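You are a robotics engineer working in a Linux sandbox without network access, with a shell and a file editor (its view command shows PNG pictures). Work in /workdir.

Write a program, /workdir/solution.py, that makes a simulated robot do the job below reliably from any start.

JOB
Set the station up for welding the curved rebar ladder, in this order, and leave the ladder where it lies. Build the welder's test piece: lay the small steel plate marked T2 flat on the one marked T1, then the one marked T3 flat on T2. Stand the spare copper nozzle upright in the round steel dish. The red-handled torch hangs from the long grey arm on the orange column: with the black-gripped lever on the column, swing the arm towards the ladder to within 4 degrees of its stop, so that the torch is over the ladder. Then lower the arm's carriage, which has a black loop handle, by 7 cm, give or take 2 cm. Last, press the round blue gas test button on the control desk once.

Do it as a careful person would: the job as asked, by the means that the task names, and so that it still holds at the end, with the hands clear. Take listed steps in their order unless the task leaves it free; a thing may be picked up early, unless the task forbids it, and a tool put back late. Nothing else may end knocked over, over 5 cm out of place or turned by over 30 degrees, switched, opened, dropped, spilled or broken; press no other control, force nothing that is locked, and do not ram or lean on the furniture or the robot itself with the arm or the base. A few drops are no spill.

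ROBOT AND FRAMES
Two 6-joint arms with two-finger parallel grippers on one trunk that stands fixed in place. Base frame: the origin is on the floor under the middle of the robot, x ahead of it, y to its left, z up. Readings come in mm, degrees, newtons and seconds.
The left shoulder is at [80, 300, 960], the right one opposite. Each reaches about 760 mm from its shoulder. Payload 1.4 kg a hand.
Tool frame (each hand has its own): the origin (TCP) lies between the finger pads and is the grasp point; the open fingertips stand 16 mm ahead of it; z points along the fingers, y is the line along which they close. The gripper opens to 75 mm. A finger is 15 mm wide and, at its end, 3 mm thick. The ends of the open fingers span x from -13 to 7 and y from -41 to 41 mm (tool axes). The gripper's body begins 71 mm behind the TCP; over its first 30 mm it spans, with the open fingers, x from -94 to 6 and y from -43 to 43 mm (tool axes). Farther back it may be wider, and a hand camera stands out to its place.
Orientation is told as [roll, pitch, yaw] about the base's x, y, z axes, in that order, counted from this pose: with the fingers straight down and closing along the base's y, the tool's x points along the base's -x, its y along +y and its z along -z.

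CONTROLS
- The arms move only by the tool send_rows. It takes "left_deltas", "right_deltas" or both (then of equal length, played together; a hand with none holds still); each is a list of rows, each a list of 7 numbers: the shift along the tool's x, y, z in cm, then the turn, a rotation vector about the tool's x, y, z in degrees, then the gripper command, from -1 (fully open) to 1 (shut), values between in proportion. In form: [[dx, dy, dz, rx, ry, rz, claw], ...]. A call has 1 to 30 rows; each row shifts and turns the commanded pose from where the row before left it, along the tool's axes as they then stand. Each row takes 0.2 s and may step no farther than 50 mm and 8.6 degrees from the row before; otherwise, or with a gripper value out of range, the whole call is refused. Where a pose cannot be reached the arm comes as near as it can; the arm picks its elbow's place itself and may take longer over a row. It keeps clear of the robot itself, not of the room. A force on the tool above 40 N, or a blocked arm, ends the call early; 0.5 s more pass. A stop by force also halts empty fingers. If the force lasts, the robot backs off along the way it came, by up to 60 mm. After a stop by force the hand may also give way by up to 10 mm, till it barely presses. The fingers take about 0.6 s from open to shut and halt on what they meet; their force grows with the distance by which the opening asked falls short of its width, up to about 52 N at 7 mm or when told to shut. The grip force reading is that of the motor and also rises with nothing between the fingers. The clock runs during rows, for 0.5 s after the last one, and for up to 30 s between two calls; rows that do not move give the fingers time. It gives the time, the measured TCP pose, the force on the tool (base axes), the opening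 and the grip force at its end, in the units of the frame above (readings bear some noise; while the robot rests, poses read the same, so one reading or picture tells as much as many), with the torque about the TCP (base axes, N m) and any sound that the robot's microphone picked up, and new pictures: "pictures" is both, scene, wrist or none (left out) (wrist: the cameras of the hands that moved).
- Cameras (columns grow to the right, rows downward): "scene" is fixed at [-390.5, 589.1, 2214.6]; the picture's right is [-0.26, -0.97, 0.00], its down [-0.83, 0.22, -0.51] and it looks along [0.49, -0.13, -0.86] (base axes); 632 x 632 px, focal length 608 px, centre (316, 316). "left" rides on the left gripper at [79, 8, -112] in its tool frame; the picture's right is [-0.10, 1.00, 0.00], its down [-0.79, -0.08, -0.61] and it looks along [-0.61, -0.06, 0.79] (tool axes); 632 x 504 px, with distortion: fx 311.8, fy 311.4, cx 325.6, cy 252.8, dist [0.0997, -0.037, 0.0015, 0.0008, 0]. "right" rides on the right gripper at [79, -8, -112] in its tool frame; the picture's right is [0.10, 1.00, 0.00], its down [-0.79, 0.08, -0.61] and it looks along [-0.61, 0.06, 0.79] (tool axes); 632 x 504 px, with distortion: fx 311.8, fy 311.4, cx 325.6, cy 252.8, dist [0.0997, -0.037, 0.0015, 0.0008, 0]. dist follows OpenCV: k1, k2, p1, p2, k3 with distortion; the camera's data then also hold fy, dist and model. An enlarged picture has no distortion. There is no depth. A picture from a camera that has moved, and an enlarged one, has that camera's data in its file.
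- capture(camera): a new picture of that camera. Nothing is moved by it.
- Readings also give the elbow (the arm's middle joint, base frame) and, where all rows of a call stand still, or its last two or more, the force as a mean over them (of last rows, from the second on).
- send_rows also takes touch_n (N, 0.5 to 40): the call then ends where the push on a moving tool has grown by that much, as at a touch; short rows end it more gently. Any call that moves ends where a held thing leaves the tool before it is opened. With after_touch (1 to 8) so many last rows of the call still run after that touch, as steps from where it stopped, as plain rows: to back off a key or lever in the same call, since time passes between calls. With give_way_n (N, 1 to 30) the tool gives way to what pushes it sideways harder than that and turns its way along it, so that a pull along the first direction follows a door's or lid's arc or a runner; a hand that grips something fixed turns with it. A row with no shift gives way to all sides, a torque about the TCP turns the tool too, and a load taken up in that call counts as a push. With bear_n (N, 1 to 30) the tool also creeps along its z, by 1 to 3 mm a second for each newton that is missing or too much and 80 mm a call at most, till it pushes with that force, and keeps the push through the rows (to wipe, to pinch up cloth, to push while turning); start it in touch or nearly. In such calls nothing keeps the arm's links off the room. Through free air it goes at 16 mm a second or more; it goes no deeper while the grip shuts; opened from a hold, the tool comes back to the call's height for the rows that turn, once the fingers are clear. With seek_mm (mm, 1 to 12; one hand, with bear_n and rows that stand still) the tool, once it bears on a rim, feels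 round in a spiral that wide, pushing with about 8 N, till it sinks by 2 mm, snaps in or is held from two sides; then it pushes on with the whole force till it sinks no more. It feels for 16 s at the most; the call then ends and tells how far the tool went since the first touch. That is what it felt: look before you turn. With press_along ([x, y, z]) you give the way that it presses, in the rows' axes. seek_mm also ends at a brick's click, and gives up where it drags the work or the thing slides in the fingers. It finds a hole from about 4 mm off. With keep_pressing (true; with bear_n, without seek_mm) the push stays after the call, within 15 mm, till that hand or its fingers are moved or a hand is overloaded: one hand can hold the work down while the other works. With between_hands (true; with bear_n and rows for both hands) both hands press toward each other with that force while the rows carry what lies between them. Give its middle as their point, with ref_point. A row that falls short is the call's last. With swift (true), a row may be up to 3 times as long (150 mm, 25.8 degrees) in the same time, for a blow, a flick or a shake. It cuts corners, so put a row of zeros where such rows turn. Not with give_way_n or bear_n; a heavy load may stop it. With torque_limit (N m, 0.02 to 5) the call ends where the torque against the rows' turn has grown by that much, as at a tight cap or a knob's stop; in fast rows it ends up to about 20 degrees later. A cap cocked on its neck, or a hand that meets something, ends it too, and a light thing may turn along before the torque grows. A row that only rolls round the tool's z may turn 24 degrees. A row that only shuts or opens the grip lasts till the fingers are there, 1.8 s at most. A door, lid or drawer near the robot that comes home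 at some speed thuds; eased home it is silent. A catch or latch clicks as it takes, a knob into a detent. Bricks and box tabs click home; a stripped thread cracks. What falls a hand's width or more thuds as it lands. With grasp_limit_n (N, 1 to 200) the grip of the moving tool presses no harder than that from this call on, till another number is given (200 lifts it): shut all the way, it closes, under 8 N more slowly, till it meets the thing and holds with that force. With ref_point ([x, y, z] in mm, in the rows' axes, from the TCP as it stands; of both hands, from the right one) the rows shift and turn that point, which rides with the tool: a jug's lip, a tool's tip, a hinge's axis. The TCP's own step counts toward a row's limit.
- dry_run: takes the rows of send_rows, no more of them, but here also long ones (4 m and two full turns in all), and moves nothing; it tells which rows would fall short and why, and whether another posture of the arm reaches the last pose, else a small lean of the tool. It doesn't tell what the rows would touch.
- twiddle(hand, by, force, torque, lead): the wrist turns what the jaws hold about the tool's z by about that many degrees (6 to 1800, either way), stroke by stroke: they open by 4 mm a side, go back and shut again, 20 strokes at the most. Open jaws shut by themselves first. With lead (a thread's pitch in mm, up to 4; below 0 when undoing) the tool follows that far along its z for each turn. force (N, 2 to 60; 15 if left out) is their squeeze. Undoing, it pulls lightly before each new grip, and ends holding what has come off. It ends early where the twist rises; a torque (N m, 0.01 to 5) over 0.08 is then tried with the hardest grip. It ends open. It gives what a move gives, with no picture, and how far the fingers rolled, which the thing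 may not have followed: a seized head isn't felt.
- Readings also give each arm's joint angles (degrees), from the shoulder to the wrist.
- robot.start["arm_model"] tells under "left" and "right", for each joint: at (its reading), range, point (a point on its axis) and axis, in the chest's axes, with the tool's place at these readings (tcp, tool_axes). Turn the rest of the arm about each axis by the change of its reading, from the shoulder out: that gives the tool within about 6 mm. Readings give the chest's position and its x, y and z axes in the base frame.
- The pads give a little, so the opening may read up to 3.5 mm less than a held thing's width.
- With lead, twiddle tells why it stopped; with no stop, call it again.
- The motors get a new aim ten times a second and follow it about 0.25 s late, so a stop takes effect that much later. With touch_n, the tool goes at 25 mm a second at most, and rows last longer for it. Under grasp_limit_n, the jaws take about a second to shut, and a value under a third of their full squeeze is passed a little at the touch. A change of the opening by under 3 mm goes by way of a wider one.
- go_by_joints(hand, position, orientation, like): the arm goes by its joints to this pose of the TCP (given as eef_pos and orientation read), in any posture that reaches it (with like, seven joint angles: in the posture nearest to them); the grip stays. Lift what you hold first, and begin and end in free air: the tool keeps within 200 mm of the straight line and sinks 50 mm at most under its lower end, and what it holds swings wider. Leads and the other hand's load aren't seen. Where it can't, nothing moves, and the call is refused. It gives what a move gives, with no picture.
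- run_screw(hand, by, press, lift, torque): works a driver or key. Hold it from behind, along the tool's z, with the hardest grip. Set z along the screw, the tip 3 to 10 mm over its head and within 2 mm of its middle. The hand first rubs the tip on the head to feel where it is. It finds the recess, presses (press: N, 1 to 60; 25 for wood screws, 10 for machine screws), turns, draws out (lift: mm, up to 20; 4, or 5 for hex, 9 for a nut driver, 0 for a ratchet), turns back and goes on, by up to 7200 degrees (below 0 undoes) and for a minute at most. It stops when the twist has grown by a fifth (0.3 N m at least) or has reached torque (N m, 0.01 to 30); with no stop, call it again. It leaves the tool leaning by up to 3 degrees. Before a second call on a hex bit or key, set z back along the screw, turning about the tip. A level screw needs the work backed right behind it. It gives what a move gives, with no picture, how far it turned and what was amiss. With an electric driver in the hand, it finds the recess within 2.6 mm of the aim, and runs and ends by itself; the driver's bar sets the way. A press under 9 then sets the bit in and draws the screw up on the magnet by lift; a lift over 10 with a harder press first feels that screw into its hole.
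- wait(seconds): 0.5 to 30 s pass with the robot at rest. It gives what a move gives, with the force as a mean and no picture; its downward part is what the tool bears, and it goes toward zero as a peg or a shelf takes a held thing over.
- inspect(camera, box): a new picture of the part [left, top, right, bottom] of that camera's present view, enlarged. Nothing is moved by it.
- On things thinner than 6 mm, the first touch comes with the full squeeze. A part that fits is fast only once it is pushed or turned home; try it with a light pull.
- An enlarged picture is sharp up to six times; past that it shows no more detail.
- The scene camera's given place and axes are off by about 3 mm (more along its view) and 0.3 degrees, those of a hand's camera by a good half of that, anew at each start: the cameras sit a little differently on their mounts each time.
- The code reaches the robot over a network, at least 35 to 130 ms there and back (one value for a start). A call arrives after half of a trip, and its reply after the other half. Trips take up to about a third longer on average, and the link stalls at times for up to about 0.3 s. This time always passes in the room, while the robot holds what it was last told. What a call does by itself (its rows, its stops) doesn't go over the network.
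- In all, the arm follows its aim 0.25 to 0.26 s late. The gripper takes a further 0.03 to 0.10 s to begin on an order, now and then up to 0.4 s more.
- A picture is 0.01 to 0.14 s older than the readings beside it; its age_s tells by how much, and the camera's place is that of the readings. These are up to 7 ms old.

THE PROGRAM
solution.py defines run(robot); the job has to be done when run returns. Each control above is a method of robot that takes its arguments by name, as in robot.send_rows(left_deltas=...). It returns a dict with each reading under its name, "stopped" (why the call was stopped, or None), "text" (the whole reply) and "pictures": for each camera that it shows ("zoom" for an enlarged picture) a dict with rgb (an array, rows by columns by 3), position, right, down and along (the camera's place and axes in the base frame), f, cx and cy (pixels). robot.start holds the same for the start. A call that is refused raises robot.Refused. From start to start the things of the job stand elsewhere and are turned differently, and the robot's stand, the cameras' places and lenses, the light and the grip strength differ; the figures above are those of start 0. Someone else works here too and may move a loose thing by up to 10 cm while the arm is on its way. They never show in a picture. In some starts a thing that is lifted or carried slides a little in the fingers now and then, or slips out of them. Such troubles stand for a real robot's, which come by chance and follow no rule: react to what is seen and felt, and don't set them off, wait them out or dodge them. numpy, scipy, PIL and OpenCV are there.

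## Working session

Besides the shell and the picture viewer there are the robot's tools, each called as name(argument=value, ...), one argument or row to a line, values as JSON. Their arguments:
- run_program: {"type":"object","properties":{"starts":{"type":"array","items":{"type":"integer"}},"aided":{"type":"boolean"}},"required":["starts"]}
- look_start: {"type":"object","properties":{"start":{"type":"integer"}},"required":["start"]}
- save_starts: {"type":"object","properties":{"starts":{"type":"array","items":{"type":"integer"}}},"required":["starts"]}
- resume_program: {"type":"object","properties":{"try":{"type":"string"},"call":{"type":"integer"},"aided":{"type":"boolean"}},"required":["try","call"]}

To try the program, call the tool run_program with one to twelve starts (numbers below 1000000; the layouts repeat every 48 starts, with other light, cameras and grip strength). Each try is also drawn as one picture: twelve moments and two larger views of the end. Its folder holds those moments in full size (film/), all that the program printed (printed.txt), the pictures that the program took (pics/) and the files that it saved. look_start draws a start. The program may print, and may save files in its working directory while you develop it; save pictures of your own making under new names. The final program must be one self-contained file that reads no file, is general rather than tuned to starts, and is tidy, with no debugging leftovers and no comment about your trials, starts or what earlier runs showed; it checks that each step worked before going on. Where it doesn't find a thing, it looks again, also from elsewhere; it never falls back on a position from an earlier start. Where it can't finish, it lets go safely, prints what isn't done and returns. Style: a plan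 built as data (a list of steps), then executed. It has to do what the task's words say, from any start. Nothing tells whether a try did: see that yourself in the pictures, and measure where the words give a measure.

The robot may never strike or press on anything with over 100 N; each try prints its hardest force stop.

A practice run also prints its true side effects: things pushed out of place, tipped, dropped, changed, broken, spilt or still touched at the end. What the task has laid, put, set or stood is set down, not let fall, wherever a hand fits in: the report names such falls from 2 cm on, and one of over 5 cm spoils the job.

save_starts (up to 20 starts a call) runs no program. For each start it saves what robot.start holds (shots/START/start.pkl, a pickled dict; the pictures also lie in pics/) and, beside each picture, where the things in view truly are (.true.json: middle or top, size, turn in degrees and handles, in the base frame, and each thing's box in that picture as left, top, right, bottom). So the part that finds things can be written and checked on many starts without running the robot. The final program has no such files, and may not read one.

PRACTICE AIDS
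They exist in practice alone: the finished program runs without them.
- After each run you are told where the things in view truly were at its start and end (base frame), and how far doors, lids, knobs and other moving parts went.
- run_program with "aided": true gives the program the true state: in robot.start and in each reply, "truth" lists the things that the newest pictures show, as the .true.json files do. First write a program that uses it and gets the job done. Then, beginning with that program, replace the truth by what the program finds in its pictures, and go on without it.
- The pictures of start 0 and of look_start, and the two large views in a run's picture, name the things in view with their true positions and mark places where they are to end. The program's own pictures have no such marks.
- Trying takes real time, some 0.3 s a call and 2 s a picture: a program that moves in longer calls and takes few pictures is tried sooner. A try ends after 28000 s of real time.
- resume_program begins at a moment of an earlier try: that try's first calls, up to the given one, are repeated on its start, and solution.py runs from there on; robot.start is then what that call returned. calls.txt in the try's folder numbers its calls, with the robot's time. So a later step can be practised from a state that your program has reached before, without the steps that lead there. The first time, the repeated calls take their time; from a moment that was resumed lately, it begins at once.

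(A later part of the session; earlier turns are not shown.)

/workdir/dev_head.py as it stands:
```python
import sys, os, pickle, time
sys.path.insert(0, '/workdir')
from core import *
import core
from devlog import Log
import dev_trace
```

run_program(
  starts=[5,7],
)

```text
start 5: the program ran to its end; ended at 357 s after 201 calls; force stops 0; side effects: none; picture: runs/018_start5/film.png
truly, at the start (base frame, mm): steel test coupon middle [621.0, -338.0, 905.0], turned -134.0 degrees; steel test coupon middle [416.0, -401.0, 905.0], turned -82.0 degrees; steel test coupon middle [290.0, -571.0, 905.0], turned -61.0 degrees; copper gas nozzle middle [29.0, -790.0, 936.0], turned -113.0 degrees; steel parts dish middle [256.0, -870.0, 921.0], turned -46.0 degrees; torch swing lever middle [867.0, 197.0, 1192.0], turned to 25.0 degrees (shut 0.0, open 32.0); torch lift carriage middle [840.0, 162.0, 1257.0], slid to 90.0 (shut -8.0, open 100.0); gas test button middle [525.0, 217.0, 930.0], slid to -0.0 (shut 0.0, open 5.0); curved rebar ladder middle [707.0, -1407.0, 913.0], turned 135.0 degrees; return button middle [395.0, 347.0, 930.0], slid to -0.0 (shut 0.0, open 5.0); welder switch middle [459.0, 411.0, 938.0], turned to 0.0 degrees (shut 0.0, open 76.0); emergency stop button middle [269.0, 481.0, 960.0], slid to 0.0 (shut 0.0, open 7.0); current dial middle [524.0, 346.0, 941.0], turned to 0.0 degrees (shut 0.0, open 240.0); main switch middle [394.0, 476.0, 938.0], turned to 0.0 degrees (shut 0.0, open 76.0); clamp valve knob middle [589.0, 281.0, 938.0], turned to 0.0 degrees (shut 0.0, open 76.0); weld button middle [590.0, 152.0, 930.0], slid to -0.0 (shut 0.0, open 5.0)
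truly, at the end (base frame, mm): steel test coupon middle [416.0, -402.0, 915.0], turned 98.0 degrees; steel test coupon middle [417.0, -401.0, 905.0], turned -82.0 degrees; steel test coupon middle [418.0, -401.0, 925.0], turned -82.0 degrees; copper gas nozzle middle [255.0, -870.0, 951.0], turned -84.0 degrees; steel parts dish middle [256.0, -870.0, 921.0], turned -46.0 degrees; torch swing lever middle [865.0, 200.0, 1192.0], turned to 0.0 degrees (shut 0.0, open 32.0); torch lift carriage middle [826.0, 179.0, 1189.0], slid to 21.5 (shut -8.0, open 100.0); gas test button middle [525.0, 217.0, 930.0], slid to -0.0 (shut 0.0, open 5.0); curved rebar ladder middle [707.0, -1407.0, 913.0], turned 135.0 degrees; emergency stop button middle [269.0, 481.0, 960.0], slid to 0.0 (shut 0.0, open 7.0); air gauge needle middle [348.0, 569.0, 988.0], turned to -0.0 degrees (shut 0.0, open 270.0); ammeter needle middle [404.0, 513.0, 988.0], turned to -0.0 degrees (shut 0.0, open 270.0); main switch middle [394.0, 476.0, 938.0], turned to 0.0 degrees (shut 0.0, open 76.0); return button middle [395.0, 347.0, 930.0], slid to -0.0 (shut 0.0, open 5.0); welder switch middle [459.0, 411.0, 938.0], turned to 0.0 degrees (shut 0.0, open 76.0); bend button middle [460.0, 282.0, 930.0], slid to -0.0 (shut 0.0, open 5.0)
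truly, parts that move: torch swing lever turns from 0 (shut) to 32 (open) degrees: 25 at the start, -0 to 25 on the way, 0 at the end; torch lift carriage slides from -8 (shut) to 100 (open) mm: 90 at the start, 21.5 to 90 on the way, 21.5 at the end; gas test button slides from 0 (shut) to 5 (open) mm: -0 at the start, -0 to 4.9 on the way, -0 at the end; return button slides from 0 (shut) to 5 (open) mm: -0 at the start, -0 to -0 on the way, -0 at the end; welder switch turns from 0 (shut) to 76 (open) degrees: 0 at the start, 0 to 0 on the way, 0 at the end; emergency stop button slides from 0 (shut) to 7 (open) mm: 0 at the start, 0 to 0 on the way, 0 at the end; current dial turns from 0 (shut) to 240 (open) degrees: 0 at the start, 0 to 0 on the way, 0 at the end; main switch turns from 0 (shut) to 76 (open) degrees: 0 at the start, 0 to 0 on the way, 0 at the end
press the gas test button: the left hand cannot reach its goal
press the gas test button: the left hand cannot reach its goal

start 7: the program ran to its end; ended at 350 s after 202 calls; force stops 0; side effects: none; picture: runs/018_start7/film.png
truly, at the start (base frame, mm): steel test coupon middle [563.0, 137.0, 905.0], turned -162.0 degrees; steel test coupon middle [492.0, -71.0, 905.0], turned -40.0 degrees; steel test coupon middle [507.0, -192.0, 905.0], turned -166.0 degrees; copper gas nozzle middle [603.0, -472.0, 936.0], turned 61.0 degrees; steel parts dish middle [746.0, -453.0, 921.0], turned 140.0 degrees; torch swing lever middle [423.0, 902.0, 1192.0], turned to 25.0 degrees (shut 0.0, open 32.0); torch lift carriage middle [429.0, 859.0, 1257.0], slid to 90.0 (shut -8.0, open 100.0); gas test button middle [168.0, 675.0, 930.0], slid to -0.0 (shut 0.0, open 5.0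); curved rebar ladder middle [1445.0, -345.0, 913.0], turned 180.0 degrees; ribbed cross bar middle [745.0, -187.0, 904.0], turned -88.0 degrees; wire brush middle [755.0, 410.0, 920.0], turned -87.0 degrees; weld button middle [260.0, 675.0, 930.0], slid to -0.0 (shut 0.0, open 5.0); ribbed cross bar middle [775.0, -175.0, 904.0], turned -89.0 degrees; spanner middle [815.0, 340.0, 904.0], turned -96.0 degrees; ribbed cross bar middle [805.0, -163.0, 904.0], turned -91.0 degrees
truly, at the end (base frame, mm): steel test coupon middle [494.0, -76.0, 915.0], turned 140.0 degrees; steel test coupon middle [492.0, -71.0, 905.0], turned -40.0 degrees; steel test coupon middle [493.0, -77.0, 925.0], turned 141.0 degrees; copper gas nozzle middle [749.0, -451.0, 951.0], turned 71.0 degrees; steel parts dish middle [746.0, -453.0, 921.0], turned 140.0 degrees; torch swing lever middle [420.0, 903.0, 1192.0], turned to 0.0 degrees (shut 0.0, open 32.0); torch lift carriage middle [407.0, 861.0, 1183.0], slid to 16.0 (shut -8.0, open 100.0); gas test button middle [168.0, 675.0, 930.0], slid to -0.0 (shut 0.0, open 5.0); curved rebar ladder middle [1445.0, -345.0, 913.0], turned 180.0 degrees; weld button middle [260.0, 675.0, 930.0], slid to -0.0 (shut 0.0, open 5.0); pusher valve knob middle [260.0, 765.0, 938.0], turned to 0.0 degrees (shut 0.0, open 76.0); bend button middle [76.0, 675.0, 930.0], slid to -0.0 (shut 0.0, open 5.0); clamp valve knob middle [168.0, 765.0, 938.0], turned to 0.0 degrees (shut 0.0, open 76.0); current dial middle [76.0, 765.0, 941.0], turned to 0.0 degrees (shut 0.0, open 240.0); torch arm middle [486.0, 802.0, 1268.0], slid to 100.0 (shut 0.0, open 220.0); welder switch middle [-16.0, 765.0, 938.0], turned to 0.0 degrees (shut 0.0, open 76.0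)
truly, parts that move: torch swing lever turns from 0 (shut) to 32 (open) degrees: 25 at the start, -0 to 25 on the way, 0 at the end; torch lift carriage slides from -8 (shut) to 100 (open) mm: 90 at the start, 16 to 90 on the way, 16 at the end; gas test button slides from 0 (shut) to 5 (open) mm: -0 at the start, -0 to 5 on the way, -0 at the end; weld button slides from 0 (shut) to 5 (open) mm: -0 at the start, -0 to -0 on the way, -0 at the end; pusher valve knob turns from 0 (shut) to 76 (open) degrees: 0 at the start, 0 to 0 on the way, 0 at the end; bend button slides from 0 (shut) to 5 (open) mm: -0 at the start, -0 to -0 on the way, -0 at the end; clamp valve knob turns from 0 (shut) to 76 (open) degrees: 0 at the start, 0 to 0 on the way, 0 at the end; current dial turns from 0 (shut) to 240 (open) degrees: 0 at the start, 0 to 0 on the way, 0 at the end
stand the nozzle in the dish: the right arm fell short of its aim
```

```bash
cd /workdir; ls; wc -l src/*.py; cat build.sh mk.sh e5.py
```

```text
__pycache__
build.sh
cal.py
cal2.py
core.py
dev.py
dev_head.py
dev_trace.py
devlog.py
e1.py
e2.py
e3.py
e4.py
e5.py
ed.py
kin.py
lg.sh
lint.py
mk.sh
mont.py
pics
reach.py
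runs
sg.sh
shots
solution.py
src
start0
sv.py
t1.py
t10.py
t11.py
t12.py
t13.py
t14.py
t15.py
t16.py
t17.py
t18.py
t19.py
t2.py
t20.py
t21.py
t22.py
t3.py
t4.py
t5.py
t6.py
t7.py
t8.py
t9.py
tab.py
v
views006.pkl
  178 src/a_base.py
   68 src/b_station.py
  235 src/c_arm.py
  319 src/d_vision.py
  129 src/e_room.py
  231 src/f_cell.py
  112 src/g_planning.py
  143 src/h_handling.py
  209 src/i_controls.py
   74 src/j_plan.py
 1698 total
#!/bin/bash
# build.sh [extra files]: concatenates the parts
cd /workdir; cat src/[a-y]_*.py > core.py; cat core.py "$@" > solution.py
#!/bin/bash
# mk.sh file: development build
cd /workdir; cat src/[a-y]_*.py > core.py; cat dev_head.py "$@" > solution.py; python3 -c "import core"; python3 lint.py core.py; python3 lint.py solution.py
import traceback
def run(robot):
    robot = dev_trace.attach(robot, dev_trace.NAMES)
    try:
        core.run(robot)
    except Exception as e:
        robot.say(traceback.format_exc()); print('CRASH', repr(e), traceback.extract_tb(e.__traceback__)[-1][1:3])
    finally:
        dev_trace.dump(robot)
```

```bash
cd /workdir; cat src/a_base.py src/b_station.py src/c_arm.py
```

```text
"""Set the rebar welding station up: test piece, nozzle, torch arm and gas test.

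Lengths are in mm, angles in degrees, and poses are 4x4 matrices in the base frame.
"""
import itertools
from collections import namedtuple

import cv2
import numpy as np
from scipy import ndimage
from scipy.optimize import least_squares, minimize
from scipy.spatial.transform import Rotation


class Trouble(Exception):
    """A step cannot go on the way it was begun."""


# ---------------------------------------------------------------- geometry

def shift(x=0.0, y=0.0, z=0.0):
    """Translation; array arguments give a stack of poses."""
    xyz = np.stack(np.broadcast_arrays(x, y, z), -1)
    pose = np.tile(np.eye(4), xyz.shape[:-1] + (1, 1))
    pose[..., :3, 3] = xyz
    return pose


def turn(axis, angle):
    """Rotation about 'x', 'y' or 'z'; an array of angles gives a stack of poses."""
    i, j = {'x': (1, 2), 'y': (2, 0), 'z': (0, 1)}[axis]
    angle = np.radians(angle)
    pose = np.tile(np.eye(4), np.shape(angle) + (1, 1))
    pose[..., i, i] = pose[..., j, j] = np.cos(angle)
    pose[..., j, i], pose[..., i, j] = np.sin(angle), -np.sin(angle)
    return pose


def flat(x, y, z, yaw=0.0):
    return shift(x, y, z) @ turn('z', yaw)


def from_vector(vector):
    """Pose from a shift and a rotation vector."""
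    pose = shift(*vector[:3])
    pose[:3, :3] = Rotation.from_rotvec(vector[3:], degrees=True).as_matrix()
    return pose


def to_vector(pose):
    return np.r_[pose[:3, 3], Rotation.from_matrix(pose[:3, :3]).as_rotvec(degrees=True)]


def inverse(pose):
    return np.linalg.inv(pose)


def apply(pose, points):
    """Points (n, 3) carried by a pose or by each of a stack of poses."""
    return np.asarray(points, float) @ np.swapaxes(pose[..., :3, :3], -1, -2) + pose[..., None, :3, 3]


def place_of(pose):
    return pose[..., :3, 3]


def yaw_of(pose):
    return np.degrees(np.arctan2(pose[..., 1, 0], pose[..., 0, 0]))


def wrap(angle, period=360.0):
    return (angle + period / 2) % period - period / 2


def length(vector):
    return np.linalg.norm(vector, axis=-1)


def apart(a, b):
    """Distance between two poses as seen from above."""
    return length(a[..., :2, 3] - b[..., :2, 3])


def line(start, end, count):
    return np.linspace(np.array(start, float), np.array(end, float), count)


def grid(*axes):
    """Every combination of the axes' values, one array for each axis."""
    return [values.ravel() for values in np.meshgrid(*axes, indexing='ij')]


# ---------------------------------------------------------------- pictures

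class View:
    """A picture with its camera; `valid` masks the pixels that show the room."""

    def __init__(self, picture, pose=None):
        self.rgb = picture['rgb']
        self.focal = np.array([picture['f'], picture.get('fy', picture['f'])])
        self.centre = np.array([picture['cx'], picture['cy']])
        self.dist = picture.get('dist', np.zeros(5))
        self.valid = np.ones(self.rgb.shape[:2], np.uint8)
        self.pose = self.stated_pose(picture) if pose is None else pose

    @staticmethod
    def stated_pose(picture):
        pose = shift(*picture['position'])
        axes = np.column_stack([picture['right'], picture['down'], picture['along']])
        pose[:3, :3] = Rotation.from_matrix(axes).as_matrix()
        return pose

    @property
    def eye(self):
        return place_of(self.pose)

    def project(self, points, pose=None):
        """Pixel (column, row) of each point; what is far out of view lands outside the picture."""
        pose = self.pose if pose is None else pose
        local = (np.asarray(points, float) - place_of(pose)) @ pose[:3, :3]
        depth = np.maximum(local[..., 2], 1e-3)
        x, y = np.clip(local[..., 0] / depth, -1.3, 1.3), np.clip(local[..., 1] / depth, -1.3, 1.3)
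        k1, k2, p1, p2, k3 = self.dist
        r = x * x + y * y
        gain = 1 + r * (k1 + r * (k2 + r * k3))
        bent = np.stack([x * gain + 2 * p1 * x * y + p2 * (r + 2 * x * x),
                         y * gain + 2 * p2 * x * y + p1 * (r + 2 * y * y)], -1)
        return np.where(local[..., 2:] > 1, bent * self.focal + self.centre - 0.5, -1e3)

    def sample(self, image, points):
        """The image's values at the points (zero outside it)."""
        pixels = self.project(points).astype(np.float32)
        rows = pixels.reshape(-1, pixels.shape[-2], 2)
        values = np.concatenate([cv2.remap(image, rows[i:i + 30000], None, cv2.INTER_LINEAR)
                                 for i in range(0, len(rows), 30000)])
        return values.reshape(pixels.shape[:-1] + image.shape[2:])

    def sees(self, points):
        return self.sample(self.valid.astype(np.float32), points) > 0.99

    def grain(self, point):
        """How many mm a pixel spans at the point."""
        return length(point - self.eye) / self.focal[0]


def blur(image, sigma):
    return cv2.GaussianBlur(image.astype(np.float32), (0, 0), sigma)


def ramp(value, low, high):
    return np.clip((value - low) / (high - low), 0, 1)


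def balanced(view):
    """The picture scaled so that its light grey surfaces come out as (1, 1, 1)."""
    rgb = view.rgb.astype(np.float32) + 1
    pixels = rgb[view.valid > 0]
    greys = pixels[pixels.min(1) > 0.7 * pixels.max(1)]
    greys = greys if len(greys) > 100 else pixels
    return rgb / np.median(greys[greys.sum(1) >= np.median(greys.sum(1))], 0)


def colour_maps(view):
    """How well each pixel matches each of the colours found on the station, from 0 to 1."""
    rgb = balanced(view)
    hue, saturation, value = cv2.split(cv2.cvtColor(rgb, cv2.COLOR_RGB2HSV))
    vivid = ramp(saturation, 0.25, 0.45) * ramp(value, 0.15, 0.3)
    slopes = [cv2.Sobel(blur(np.log(rgb), 0.7), -1, dx, 1 - dx) / 8 for dx in (0, 1)]

    def near(centre, width):
        return vivid * ramp(-abs(wrap(hue - centre)), -width - 6, -width)

    maps = dict(orange=near(15, 9) * ramp(saturation, 0.5, 0.65), green=near(130, 28), blue=near(220, 14),
                red=near(356, 8), yellow=near(50, 10), copper=near(22, 3) * ramp(-saturation, -0.85, -0.75),
                black=ramp(-value, -0.45, -0.3),
                pale=ramp(value, 0.7, 0.9) * (1 - vivid),
                edge=ramp(np.sqrt(sum(s * s for s in slopes).sum(2)), 0.015, 0.08))
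    return {name: (image * view.valid).astype(np.float32) for name, image in maps.items()}


# ---------------------------------------------------------------- the station
# Its frame: origin on the floor under the column, x across the table away from its front edge.

TABLE_Z, DESK_Z, BUTTON_Z = 900.0, 920.0, 935.0
TABLE_FRONT, TABLE_BACK, TABLE_RIGHT, TABLE_LEFT = 28.0, 620.0, -1440.0, -289.0
DESK_X, DESK_Y = (-674.0, -110.0), (-284.0, -105.0)
GAS_BUTTON = (-254, -234, BUTTON_Z)

# What the station looks like: colour, weight and the points that show it.
LANDMARKS = [
    ('green', 6, [(-162, -234, 932)]),
    ('blue', 5, [(-254, -234, 932), (-254, -144, 938)]),
    ('red', 3, [(-530, -144, 938), (-620, -228, 962)]),
    ('yellow', 1, [(-620 + 22 * c, -228 + 22 * s, DESK_Z) for c, s in ((1, 0), (0, 1), (-1, 0), (0, -1))]),
    ('black', 2, [(-162, -144, 932), (-346, -144, 932), (-438, -144, 932), (-438, -234, 930)]),
    ('pale', 0.4, [(x, y, DESK_Z) for x in (-208, -300, -392, -484, -570) for y in (-200, -250)]),
    ('orange', 0.5, np.r_[line((0, 0, 650), (0, 0, 950), 5), line((-320, -82, 1020), (-650, -82, 1020), 5),
                          line((330, -90, 1030), (520, -140, 1030), 5)]),
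    ('black', 0.5, line((590, -1260, TABLE_Z), (610, -1390, TABLE_Z), 4)),
    ('edge', 0.3, np.r_[line((TABLE_FRONT, -330, TABLE_Z), (TABLE_FRONT, -1400, TABLE_Z), 24),
                        line((70, TABLE_LEFT, TABLE_Z), (330, TABLE_LEFT, TABLE_Z), 6),
                        line((70, TABLE_RIGHT, TABLE_Z), (290, TABLE_RIGHT, TABLE_Z), 6),
                        line((-140, -284, DESK_Z), (-650, -284, DESK_Z), 10),
                        line((-114, -90, DESK_Z), (-114, -270, DESK_Z), 5)]),
]


def find_station(views):
    """The station's pose that best explains the views, or None if none stands out."""
    cell, span = 10, 240
    maps = [colour_maps(view) for view in views]
    x, y = np.meshgrid(*[np.arange(-span, span) * cell] * 2, indexing='ij')
    marks, layers = [], {}
    for colour, weight, points in LANDMARKS:
        for point in points:
            key = colour, round(point[2] / 10) * 10
            if key not in layers:
                plane = np.dstack([x, y, np.full(x.shape, key[1])])
                layers[key] = np.max([view.sample(cv2.dilate(blur(m[colour], 0.8), np.ones((3, 3))), plane)
                                      for view, m in zip(views, maps)], 0)
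            marks.append((weight, point, layers[key]))
    reach, found = 130, []
    for yaw in np.arange(-180, 180, 1.5):
        total = np.zeros((2 * reach, 2 * reach), np.float32)
        for weight, point, layer in marks:
            i, j = np.round(apply(turn('z', yaw), [point])[0, :2] / cell).astype(int) + span - reach
            part = layer[max(i, 0):i + 2 * reach, max(j, 0):j + 2 * reach]
            total[max(-i, 0):, max(-j, 0):][:part.shape[0], :part.shape[1]] += weight * part
        i, j = np.unravel_index(total.argmax(), total.shape)
        found.append((total[i, j], (i - reach) * cell, (j - reach) * cell, yaw))
    score, *best = max(found)
    rival = max(f[0] for f in found if abs(wrap(f[3] - best[2])) > 20)
    if score < rival + 4:
        return None

    for sigma in (2.5, 1.2):
        soft = [{colour: blur(image, sigma) for colour, image in m.items()} for m in maps]

        def misfit(p):
            pose = flat(p[0], p[1], 0, p[2])
            return -sum(weight * view.sample(m[colour], apply(pose, points)).sum()
                        for view, m in zip(views, soft) for colour, weight, points in LANDMARKS)

        simplex = np.r_[[best], best + np.diag([6, 6, 0.6])]
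        best = minimize(misfit, best, method='Nelder-Mead', options=dict(initial_simplex=simplex, xatol=0.02)).x
    return flat(best[0], best[1], 0, best[2])


# ---------------------------------------------------------------- the arms

UPPER_ARM, FOREARM, STRAIGHT_ELBOW, WRIST, HAND, CRANK = 264.0, 252.24, 13.76, 73.9, 166.6, 44.0
JOINT_LOW = np.array([-148, -88, STRAIGHT_ELBOW + 4, -88, 2, -118.0])
JOINT_HIGH = np.array([173, 118, 175, 88, 178, 118.0])
FRICTION = np.array([0.12, 0.42, 0.32, 0.25, 0.25, 0.22])
FULL_OPENING = 75.0
FINGERTIP = shift(7, 0, 16)
FOLDED = np.array([(0, 85, 70, 90, 0), (-35, 105, 75, 90, 0), (-25, 60, 80, 90, 0)], float)

# What the readings leave out, as standard deviations: six joint offsets, three sags
# and the arm's base pose. Play in the joints changes with every move.
DOUBT = np.r_[0.8, 1.5, 2, 3, 2.5, 2, 1.2, 1.2, 0.8, 15, 15, 10, 0.4, 0.4, 0.4]
PLAY = np.r_[0.07, 0.07, 0.1, 0.12, 0.12, 0.12, 0, 0, 0, 0.4, 0.4, 0.4, 0, 0, 0]


def finger_points(side, opening):
    """Points on the outline of one finger, in the tool frame."""
    levels = [(16, -5, 3), (7, -13, 4), (-4, -22, 6), (-18, -34, 10), (-34, -52, 17), (-50, -94, 25)]
    return np.array([(x, side * (opening / 2 + y), z) for z, back, thickness in levels
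                     for x in (7, (7 + back) / 2, back) for y in (0, thickness)])


def finger_outline(opening):
    """The fingers' edges as the hand's camera sees them."""
    corners = np.array([(7, 11.4, -25), (7, 5.9, -10), (7, 4, 3), (7, 0.9, 16), (7, 0, 16), (-3, 0, 16), (-33, 0, -24)])
    paths = [((corners + (0, opening / 2, 0)) * (1, side, 1))[::side] for side in (-1, 1)]
    return [sample for path in paths for a, b in zip(path, path[1:]) for sample in stretch(a, b, True)]


def hand_spheres(opening):
    """Spheres (x, y, z, radius) that outline the hand, in the tool frame."""
    fingers = [(*point, 0) for side in (-1, 1) for point in finger_points(side, opening)]
    rail = max(opening / 2 + 17, 36)
    rails = [(x, y, -64, 10) for x in (-2, -44, -86) for y in (-rail, 0, rail)]
    camera = [(x, y, z, 5) for x, z in ((84, -108), (94, -122), (66, -140)) for y in (-26, 26)] + [(72, 0, -122, 18)]
    return np.array(fingers + rails + [(-44, 0, -100, 38), (-44, 0, -135, 33), (40, 0, -116, 9)] + camera)


class Arm:
    """One arm: its kinematics, an estimate of where it truly is, and its moves."""

    def __init__(self, robot, side):
        self.robot, self.side, self.sign = robot, side, 1 if side == 'left' else -1
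        chest = robot.start['chest position']
        self.base = shift(chest[0] + 60, chest[1] + 300 * self.sign, chest[2])
        self.error, self.doubt = np.zeros(len(DOUBT)), np.diag(DOUBT ** 2)
        self.calibrated = self.camera_aligned = False
        self.grip = -1.0
        self.note(robot.start)
        self.mount = inverse(self.read_pose) @ View.stated_pose(robot.start['pictures'][side])
        self.clicked = False
        self.restart()

    def note(self, reply):
        def reading(name):
            return np.array(reply[f'{self.side}_{name}'], float)

        roll, pitch, yaw = reading('orientation')
        self.read_pose = flat(*reading('eef_pos'), yaw) @ turn('y', pitch) @ turn('x', roll) @ turn('y', 180)
        self.joints = np.delete(reading('joint angles'), 2)
        self.opening, self.force = float(reading('grip_width')), reading('contact_force')

    def links(self, q):
        """Frames of the shoulder, elbow, wrist, hand and TCP for joint angles (..., 6)."""
        shoulder = self.base @ turn('z', -self.sign * q[..., 0]) @ shift(20) @ turn('y', q[..., 1])
        elbow = shoulder @ shift(z=UPPER_ARM) @ turn('y', q[..., 2] - STRAIGHT_ELBOW)
        wrist = elbow @ shift(z=FOREARM) @ turn('y', q[..., 3] + STRAIGHT_ELBOW)
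        hand = wrist @ shift(z=WRIST) @ turn('x', self.sign * (90 - q[..., 4]))
        return shoulder, elbow, wrist, hand, hand @ turn('z', -self.sign * q[..., 5]) @ shift(CRANK, 0, HAND)

    def solve(self, pose):
        """Joint angles of the ideal arm for TCP poses; NaN where they are too far away."""
        hand = inverse(self.base) @ pose @ shift(-CRANK, 0, -HAND)
        azimuth = np.degrees(np.arctan2(hand[..., 1, 3], hand[..., 0, 3]))
        hand = shift(-20) @ turn('z', -azimuth) @ hand
        pitch = np.degrees(np.arctan2(hand[..., 0, 2], hand[..., 2, 2])) % 360
        sideways = np.degrees(np.arcsin(np.clip(-hand[..., 1, 2], -1, 1)))
        roll = yaw_of(turn('x', -sideways) @ turn('y', -pitch) @ hand)
        x = hand[..., 0, 3] - WRIST * np.sin(np.radians(pitch))
        z = hand[..., 2, 3] - WRIST * np.cos(np.radians(pitch))
        cosine = (x * x + z * z - UPPER_ARM ** 2 - FOREARM ** 2) / (2 * UPPER_ARM * FOREARM)
        bend = np.arccos(np.where(abs(cosine) <= 1, cosine, np.nan))
        lean = np.degrees(np.arctan2(x, z) - np.arctan2(FOREARM * np.sin(bend), UPPER_ARM + FOREARM * np.cos(bend)))
        elbow = np.degrees(bend) + STRAIGHT_ELBOW
        return np.stack([-self.sign * azimuth, lean, elbow, pitch - lean - elbow,
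                         90 - self.sign * sideways, -self.sign * roll], -1)

    @staticmethod
    def offsets(q, error):
        """True minus read joint angles: constant offsets and the sag under the links' weight."""
        upper, fore, hand = np.moveaxis(np.sin(np.radians(np.cumsum(q[..., 1:4], -1))), -1, 0)
        none = np.zeros_like(upper)
        levers = np.stack([none, 0.55 * upper + 0.35 * fore + 0.1 * hand, 0.7 * fore + 0.3 * hand, hand, none, none], -1)
        return error[:6] + levers * np.r_[0, error[6:9], 0, 0]

    def drift(self, error):
        """How the true base lies against the stated one."""
        return self.base @ from_vector(error[9:]) @ inverse(self.base)

    def true_links(self, q, error=None):
        error = self.error if error is None else error
        drift = self.drift(error)
        return [drift @ link for link in self.links(q + self.offsets(q, error))]

    def true_pose(self, error=None):
        return self.true_links(self.joints, error)[-1] @ inverse(self.links(self.joints)[-1]) @ self.read_pose

    def camera_pose(self, error=None):
        return self.true_pose(error) @ self.mount

    def joints_for(self, pose):
        """Readings at which the TCP truly has these poses."""
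        true = self.solve(inverse(self.drift(self.error)) @ pose)
        return true - self.offsets(true - self.offsets(true, self.error), self.error)

    def slack(self, q):
        """Degrees left to the nearest joint limit or to the stretched elbow; negative out of reach."""
        true_bend = (q + self.offsets(q, self.error))[..., 2] - JOINT_LOW[2]
        return np.nan_to_num(np.minimum(np.minimum(q - JOINT_LOW, JOINT_HIGH - q).min(-1), true_bend), nan=-90)

    def spheres(self, q, opening, load=np.zeros((0, 3))):
        """Centres (..., n, 3) and radii (n) of spheres that outline the arm, its hand and its load."""
        shoulder, elbow, wrist, hand, tool = self.true_links(q)
        parts = [(tool, np.r_[hand_spheres(opening), np.c_[load, np.zeros(len(load))]]),
                 (hand, np.array([(0, 0, 0, 36), (45, 0, 0, 38)])),
                 (wrist, np.array([(0, 0, 0, 46)])), (elbow, line((0, 0, 0, 50), (0, 0, 200, 40), 5)),
                 (shoulder, line((0, 0, 150, 42), (0, 0, 210, 42), 2))]
        return (np.concatenate([apply(frame, balls[:, :3]) for frame, balls in parts], -2),
                np.concatenate([balls[:, 3] for _, balls in parts]))

    def learn(self, misfit, doubt):
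        """The error estimate and its covariance after one picture; misfit(camera pose) is in pixels."""
        weight = np.linalg.cholesky(np.linalg.inv(doubt)).T

        def residuals(error):
            off = misfit(self.camera_pose(error))
            return np.r_[off / (1 + off * off) ** 0.25, weight @ (error - self.error)]

        fit = least_squares(residuals, self.error, x_scale=DOUBT, max_nfev=25)
        return fit.x, np.linalg.inv(fit.jac.T @ fit.jac)

    def view(self):
        """A new picture from the hand's camera, with the hand itself masked out."""
        view = View(self.robot.capture(camera=self.side)['pictures'][self.side], self.mount)
        if not self.camera_aligned and self.opening > 60:
            fit = fit_outline(view, log_grey(view), lambda *_: finger_outline(self.opening), np.eye(4), MOTIONS[:3], (5, 2, 1))
            if fit.support > 0.75:
                self.mount, self.camera_aligned = inverse(fit.pose) @ self.mount, True
        view.pose, view.valid = self.camera_pose(), self.free_pixels(view, self.opening)
        return view

    def free_pixels(self, view, opening, load=()):
        """Mask of the camera's pixels that neither the hand nor its load (points, tool frame) covers."""
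        mask = np.ones(view.rgb.shape[:2], np.uint8)
        body = np.column_stack(grid(np.linspace(-94, 6, 5), np.linspace(-66, 66, 7), (-54, -75)))
        for points in (finger_points(-1, opening), finger_points(1, opening), body, load):
            if len(points):
                cv2.fillConvexPoly(mask, cv2.convexHull(view.project(points, self.mount).astype(np.int32)), 0)
        mask[:, :2] = 0
        return cv2.erode(mask, np.ones((13, 13)))

    def send(self, aims, pace, rest=0):
        """Drive through joint aims at `pace` mm a row, leading each joint by its friction."""
        rows = []
        for aim in aims:
            self.aim, self.lead = aim, np.clip(self.lead + 3 * (aim - self.aim), -FRICTION, FRICTION)
            led = np.clip(aim + self.trim + self.lead, JOINT_LOW + 0.3, JOINT_HIGH - 0.3)
            for count in range(1, 100):
                poses = np.r_[[self.command], self.links(line(self.led, led, count + 1)[1:])[-1]]
                steps = np.array([to_vector(step) for step in inverse(poses[:-1]) @ poses[1:]])
                if length(steps[:, :3]).max() <= pace and length(steps[:, 3:]).max() <= min(8, pace / 3 + 2):
                    break
            rows += np.c_[steps[:, :3] / 10, steps[:, 3:], np.full(count, self.grip)].tolist()
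            self.led, self.command = led, poses[-1]
        rows += [[0, 0, 0, 0, 0, 0, self.grip]] * rest
        self.clicked = False
        for first in range(0, len(rows), 30):
            reply = self.robot.send_rows(**{f'{self.side}_deltas': rows[first:first + 30]})
            self.note(reply)
            self.clicked |= 'click' in reply['text']
            if reply['stopped']:
                self.restart()
                raise Trouble(f'the {self.side} arm was stopped: {reply["stopped"]}')

    def restart(self):
        """Take the present reading for the commanded pose."""
        self.aim, self.led, self.command = self.joints, self.joints, self.read_pose
        self.trim, self.lead = np.zeros(6), np.zeros(6)

    def relax(self):
        """Stop pushing: aim at where the arm has got to."""
        self.send([self.joints], 12)

    def aimed_pose(self):
        return self.true_links(self.aim)[-1]

    def set_opening(self, opening):
        self.grip = float(np.clip(1 - 2 * opening / FULL_OPENING, -1, 1))
        self.send([], 0, rest=2)

    def glide(self, *poses, pace=12):
        """Move the TCP along straight lines through true poses."""
        way = [pose for ends in zip((self.aimed_pose(),) + poses, poses) for pose in between(*ends, pace)]
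        aims = self.joints_for(np.array(way))
        if self.slack(aims).min() < -4:
            raise Trouble(f'the {self.side} hand cannot reach along its way')
        self.send(aims, pace * 1.3 + 8)

    def settle(self, within=1.0):
        """Trim the aim, in free air, until the TCP truly rests where it is aimed."""
        for attempt in range(7):
            off = to_vector(inverse(self.aimed_pose()) @ self.true_pose())
            if length(off[:3]) < within and length(off[3:]) < within:
                break
            miss = self.aim - self.joints
            self.trim = (self.trim + miss) / max(abs(self.trim + miss).max() / 6, 1)
            self.lead = np.clip(self.lead + 5 * 0.6 ** attempt * miss, -FRICTION, FRICTION)
            self.send([self.aim], 25)


def between(start, end, pace):
    """Poses along the straight way from start (left out) to end."""
    swing = to_vector(inverse(start) @ end)[3:]
    way = place_of(end) - place_of(start)
    count = int(max(length(way) / pace, length(swing) / (pace / 4 + 0.5))) + 1
    return [shift(*way * part) @ start @ from_vector(np.r_[0, 0, 0, swing * part])
            for part in np.arange(1, count + 1) / count]


def tool_pose(yaw, lean, roll=0.0):
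    """Fingers down, leaning `lean` towards `yaw`, with the fingertips' lower corner at the origin."""
    return turn('z', yaw) @ turn('y', 180 - lean) @ turn('z', roll) @ inverse(FINGERTIP)
```

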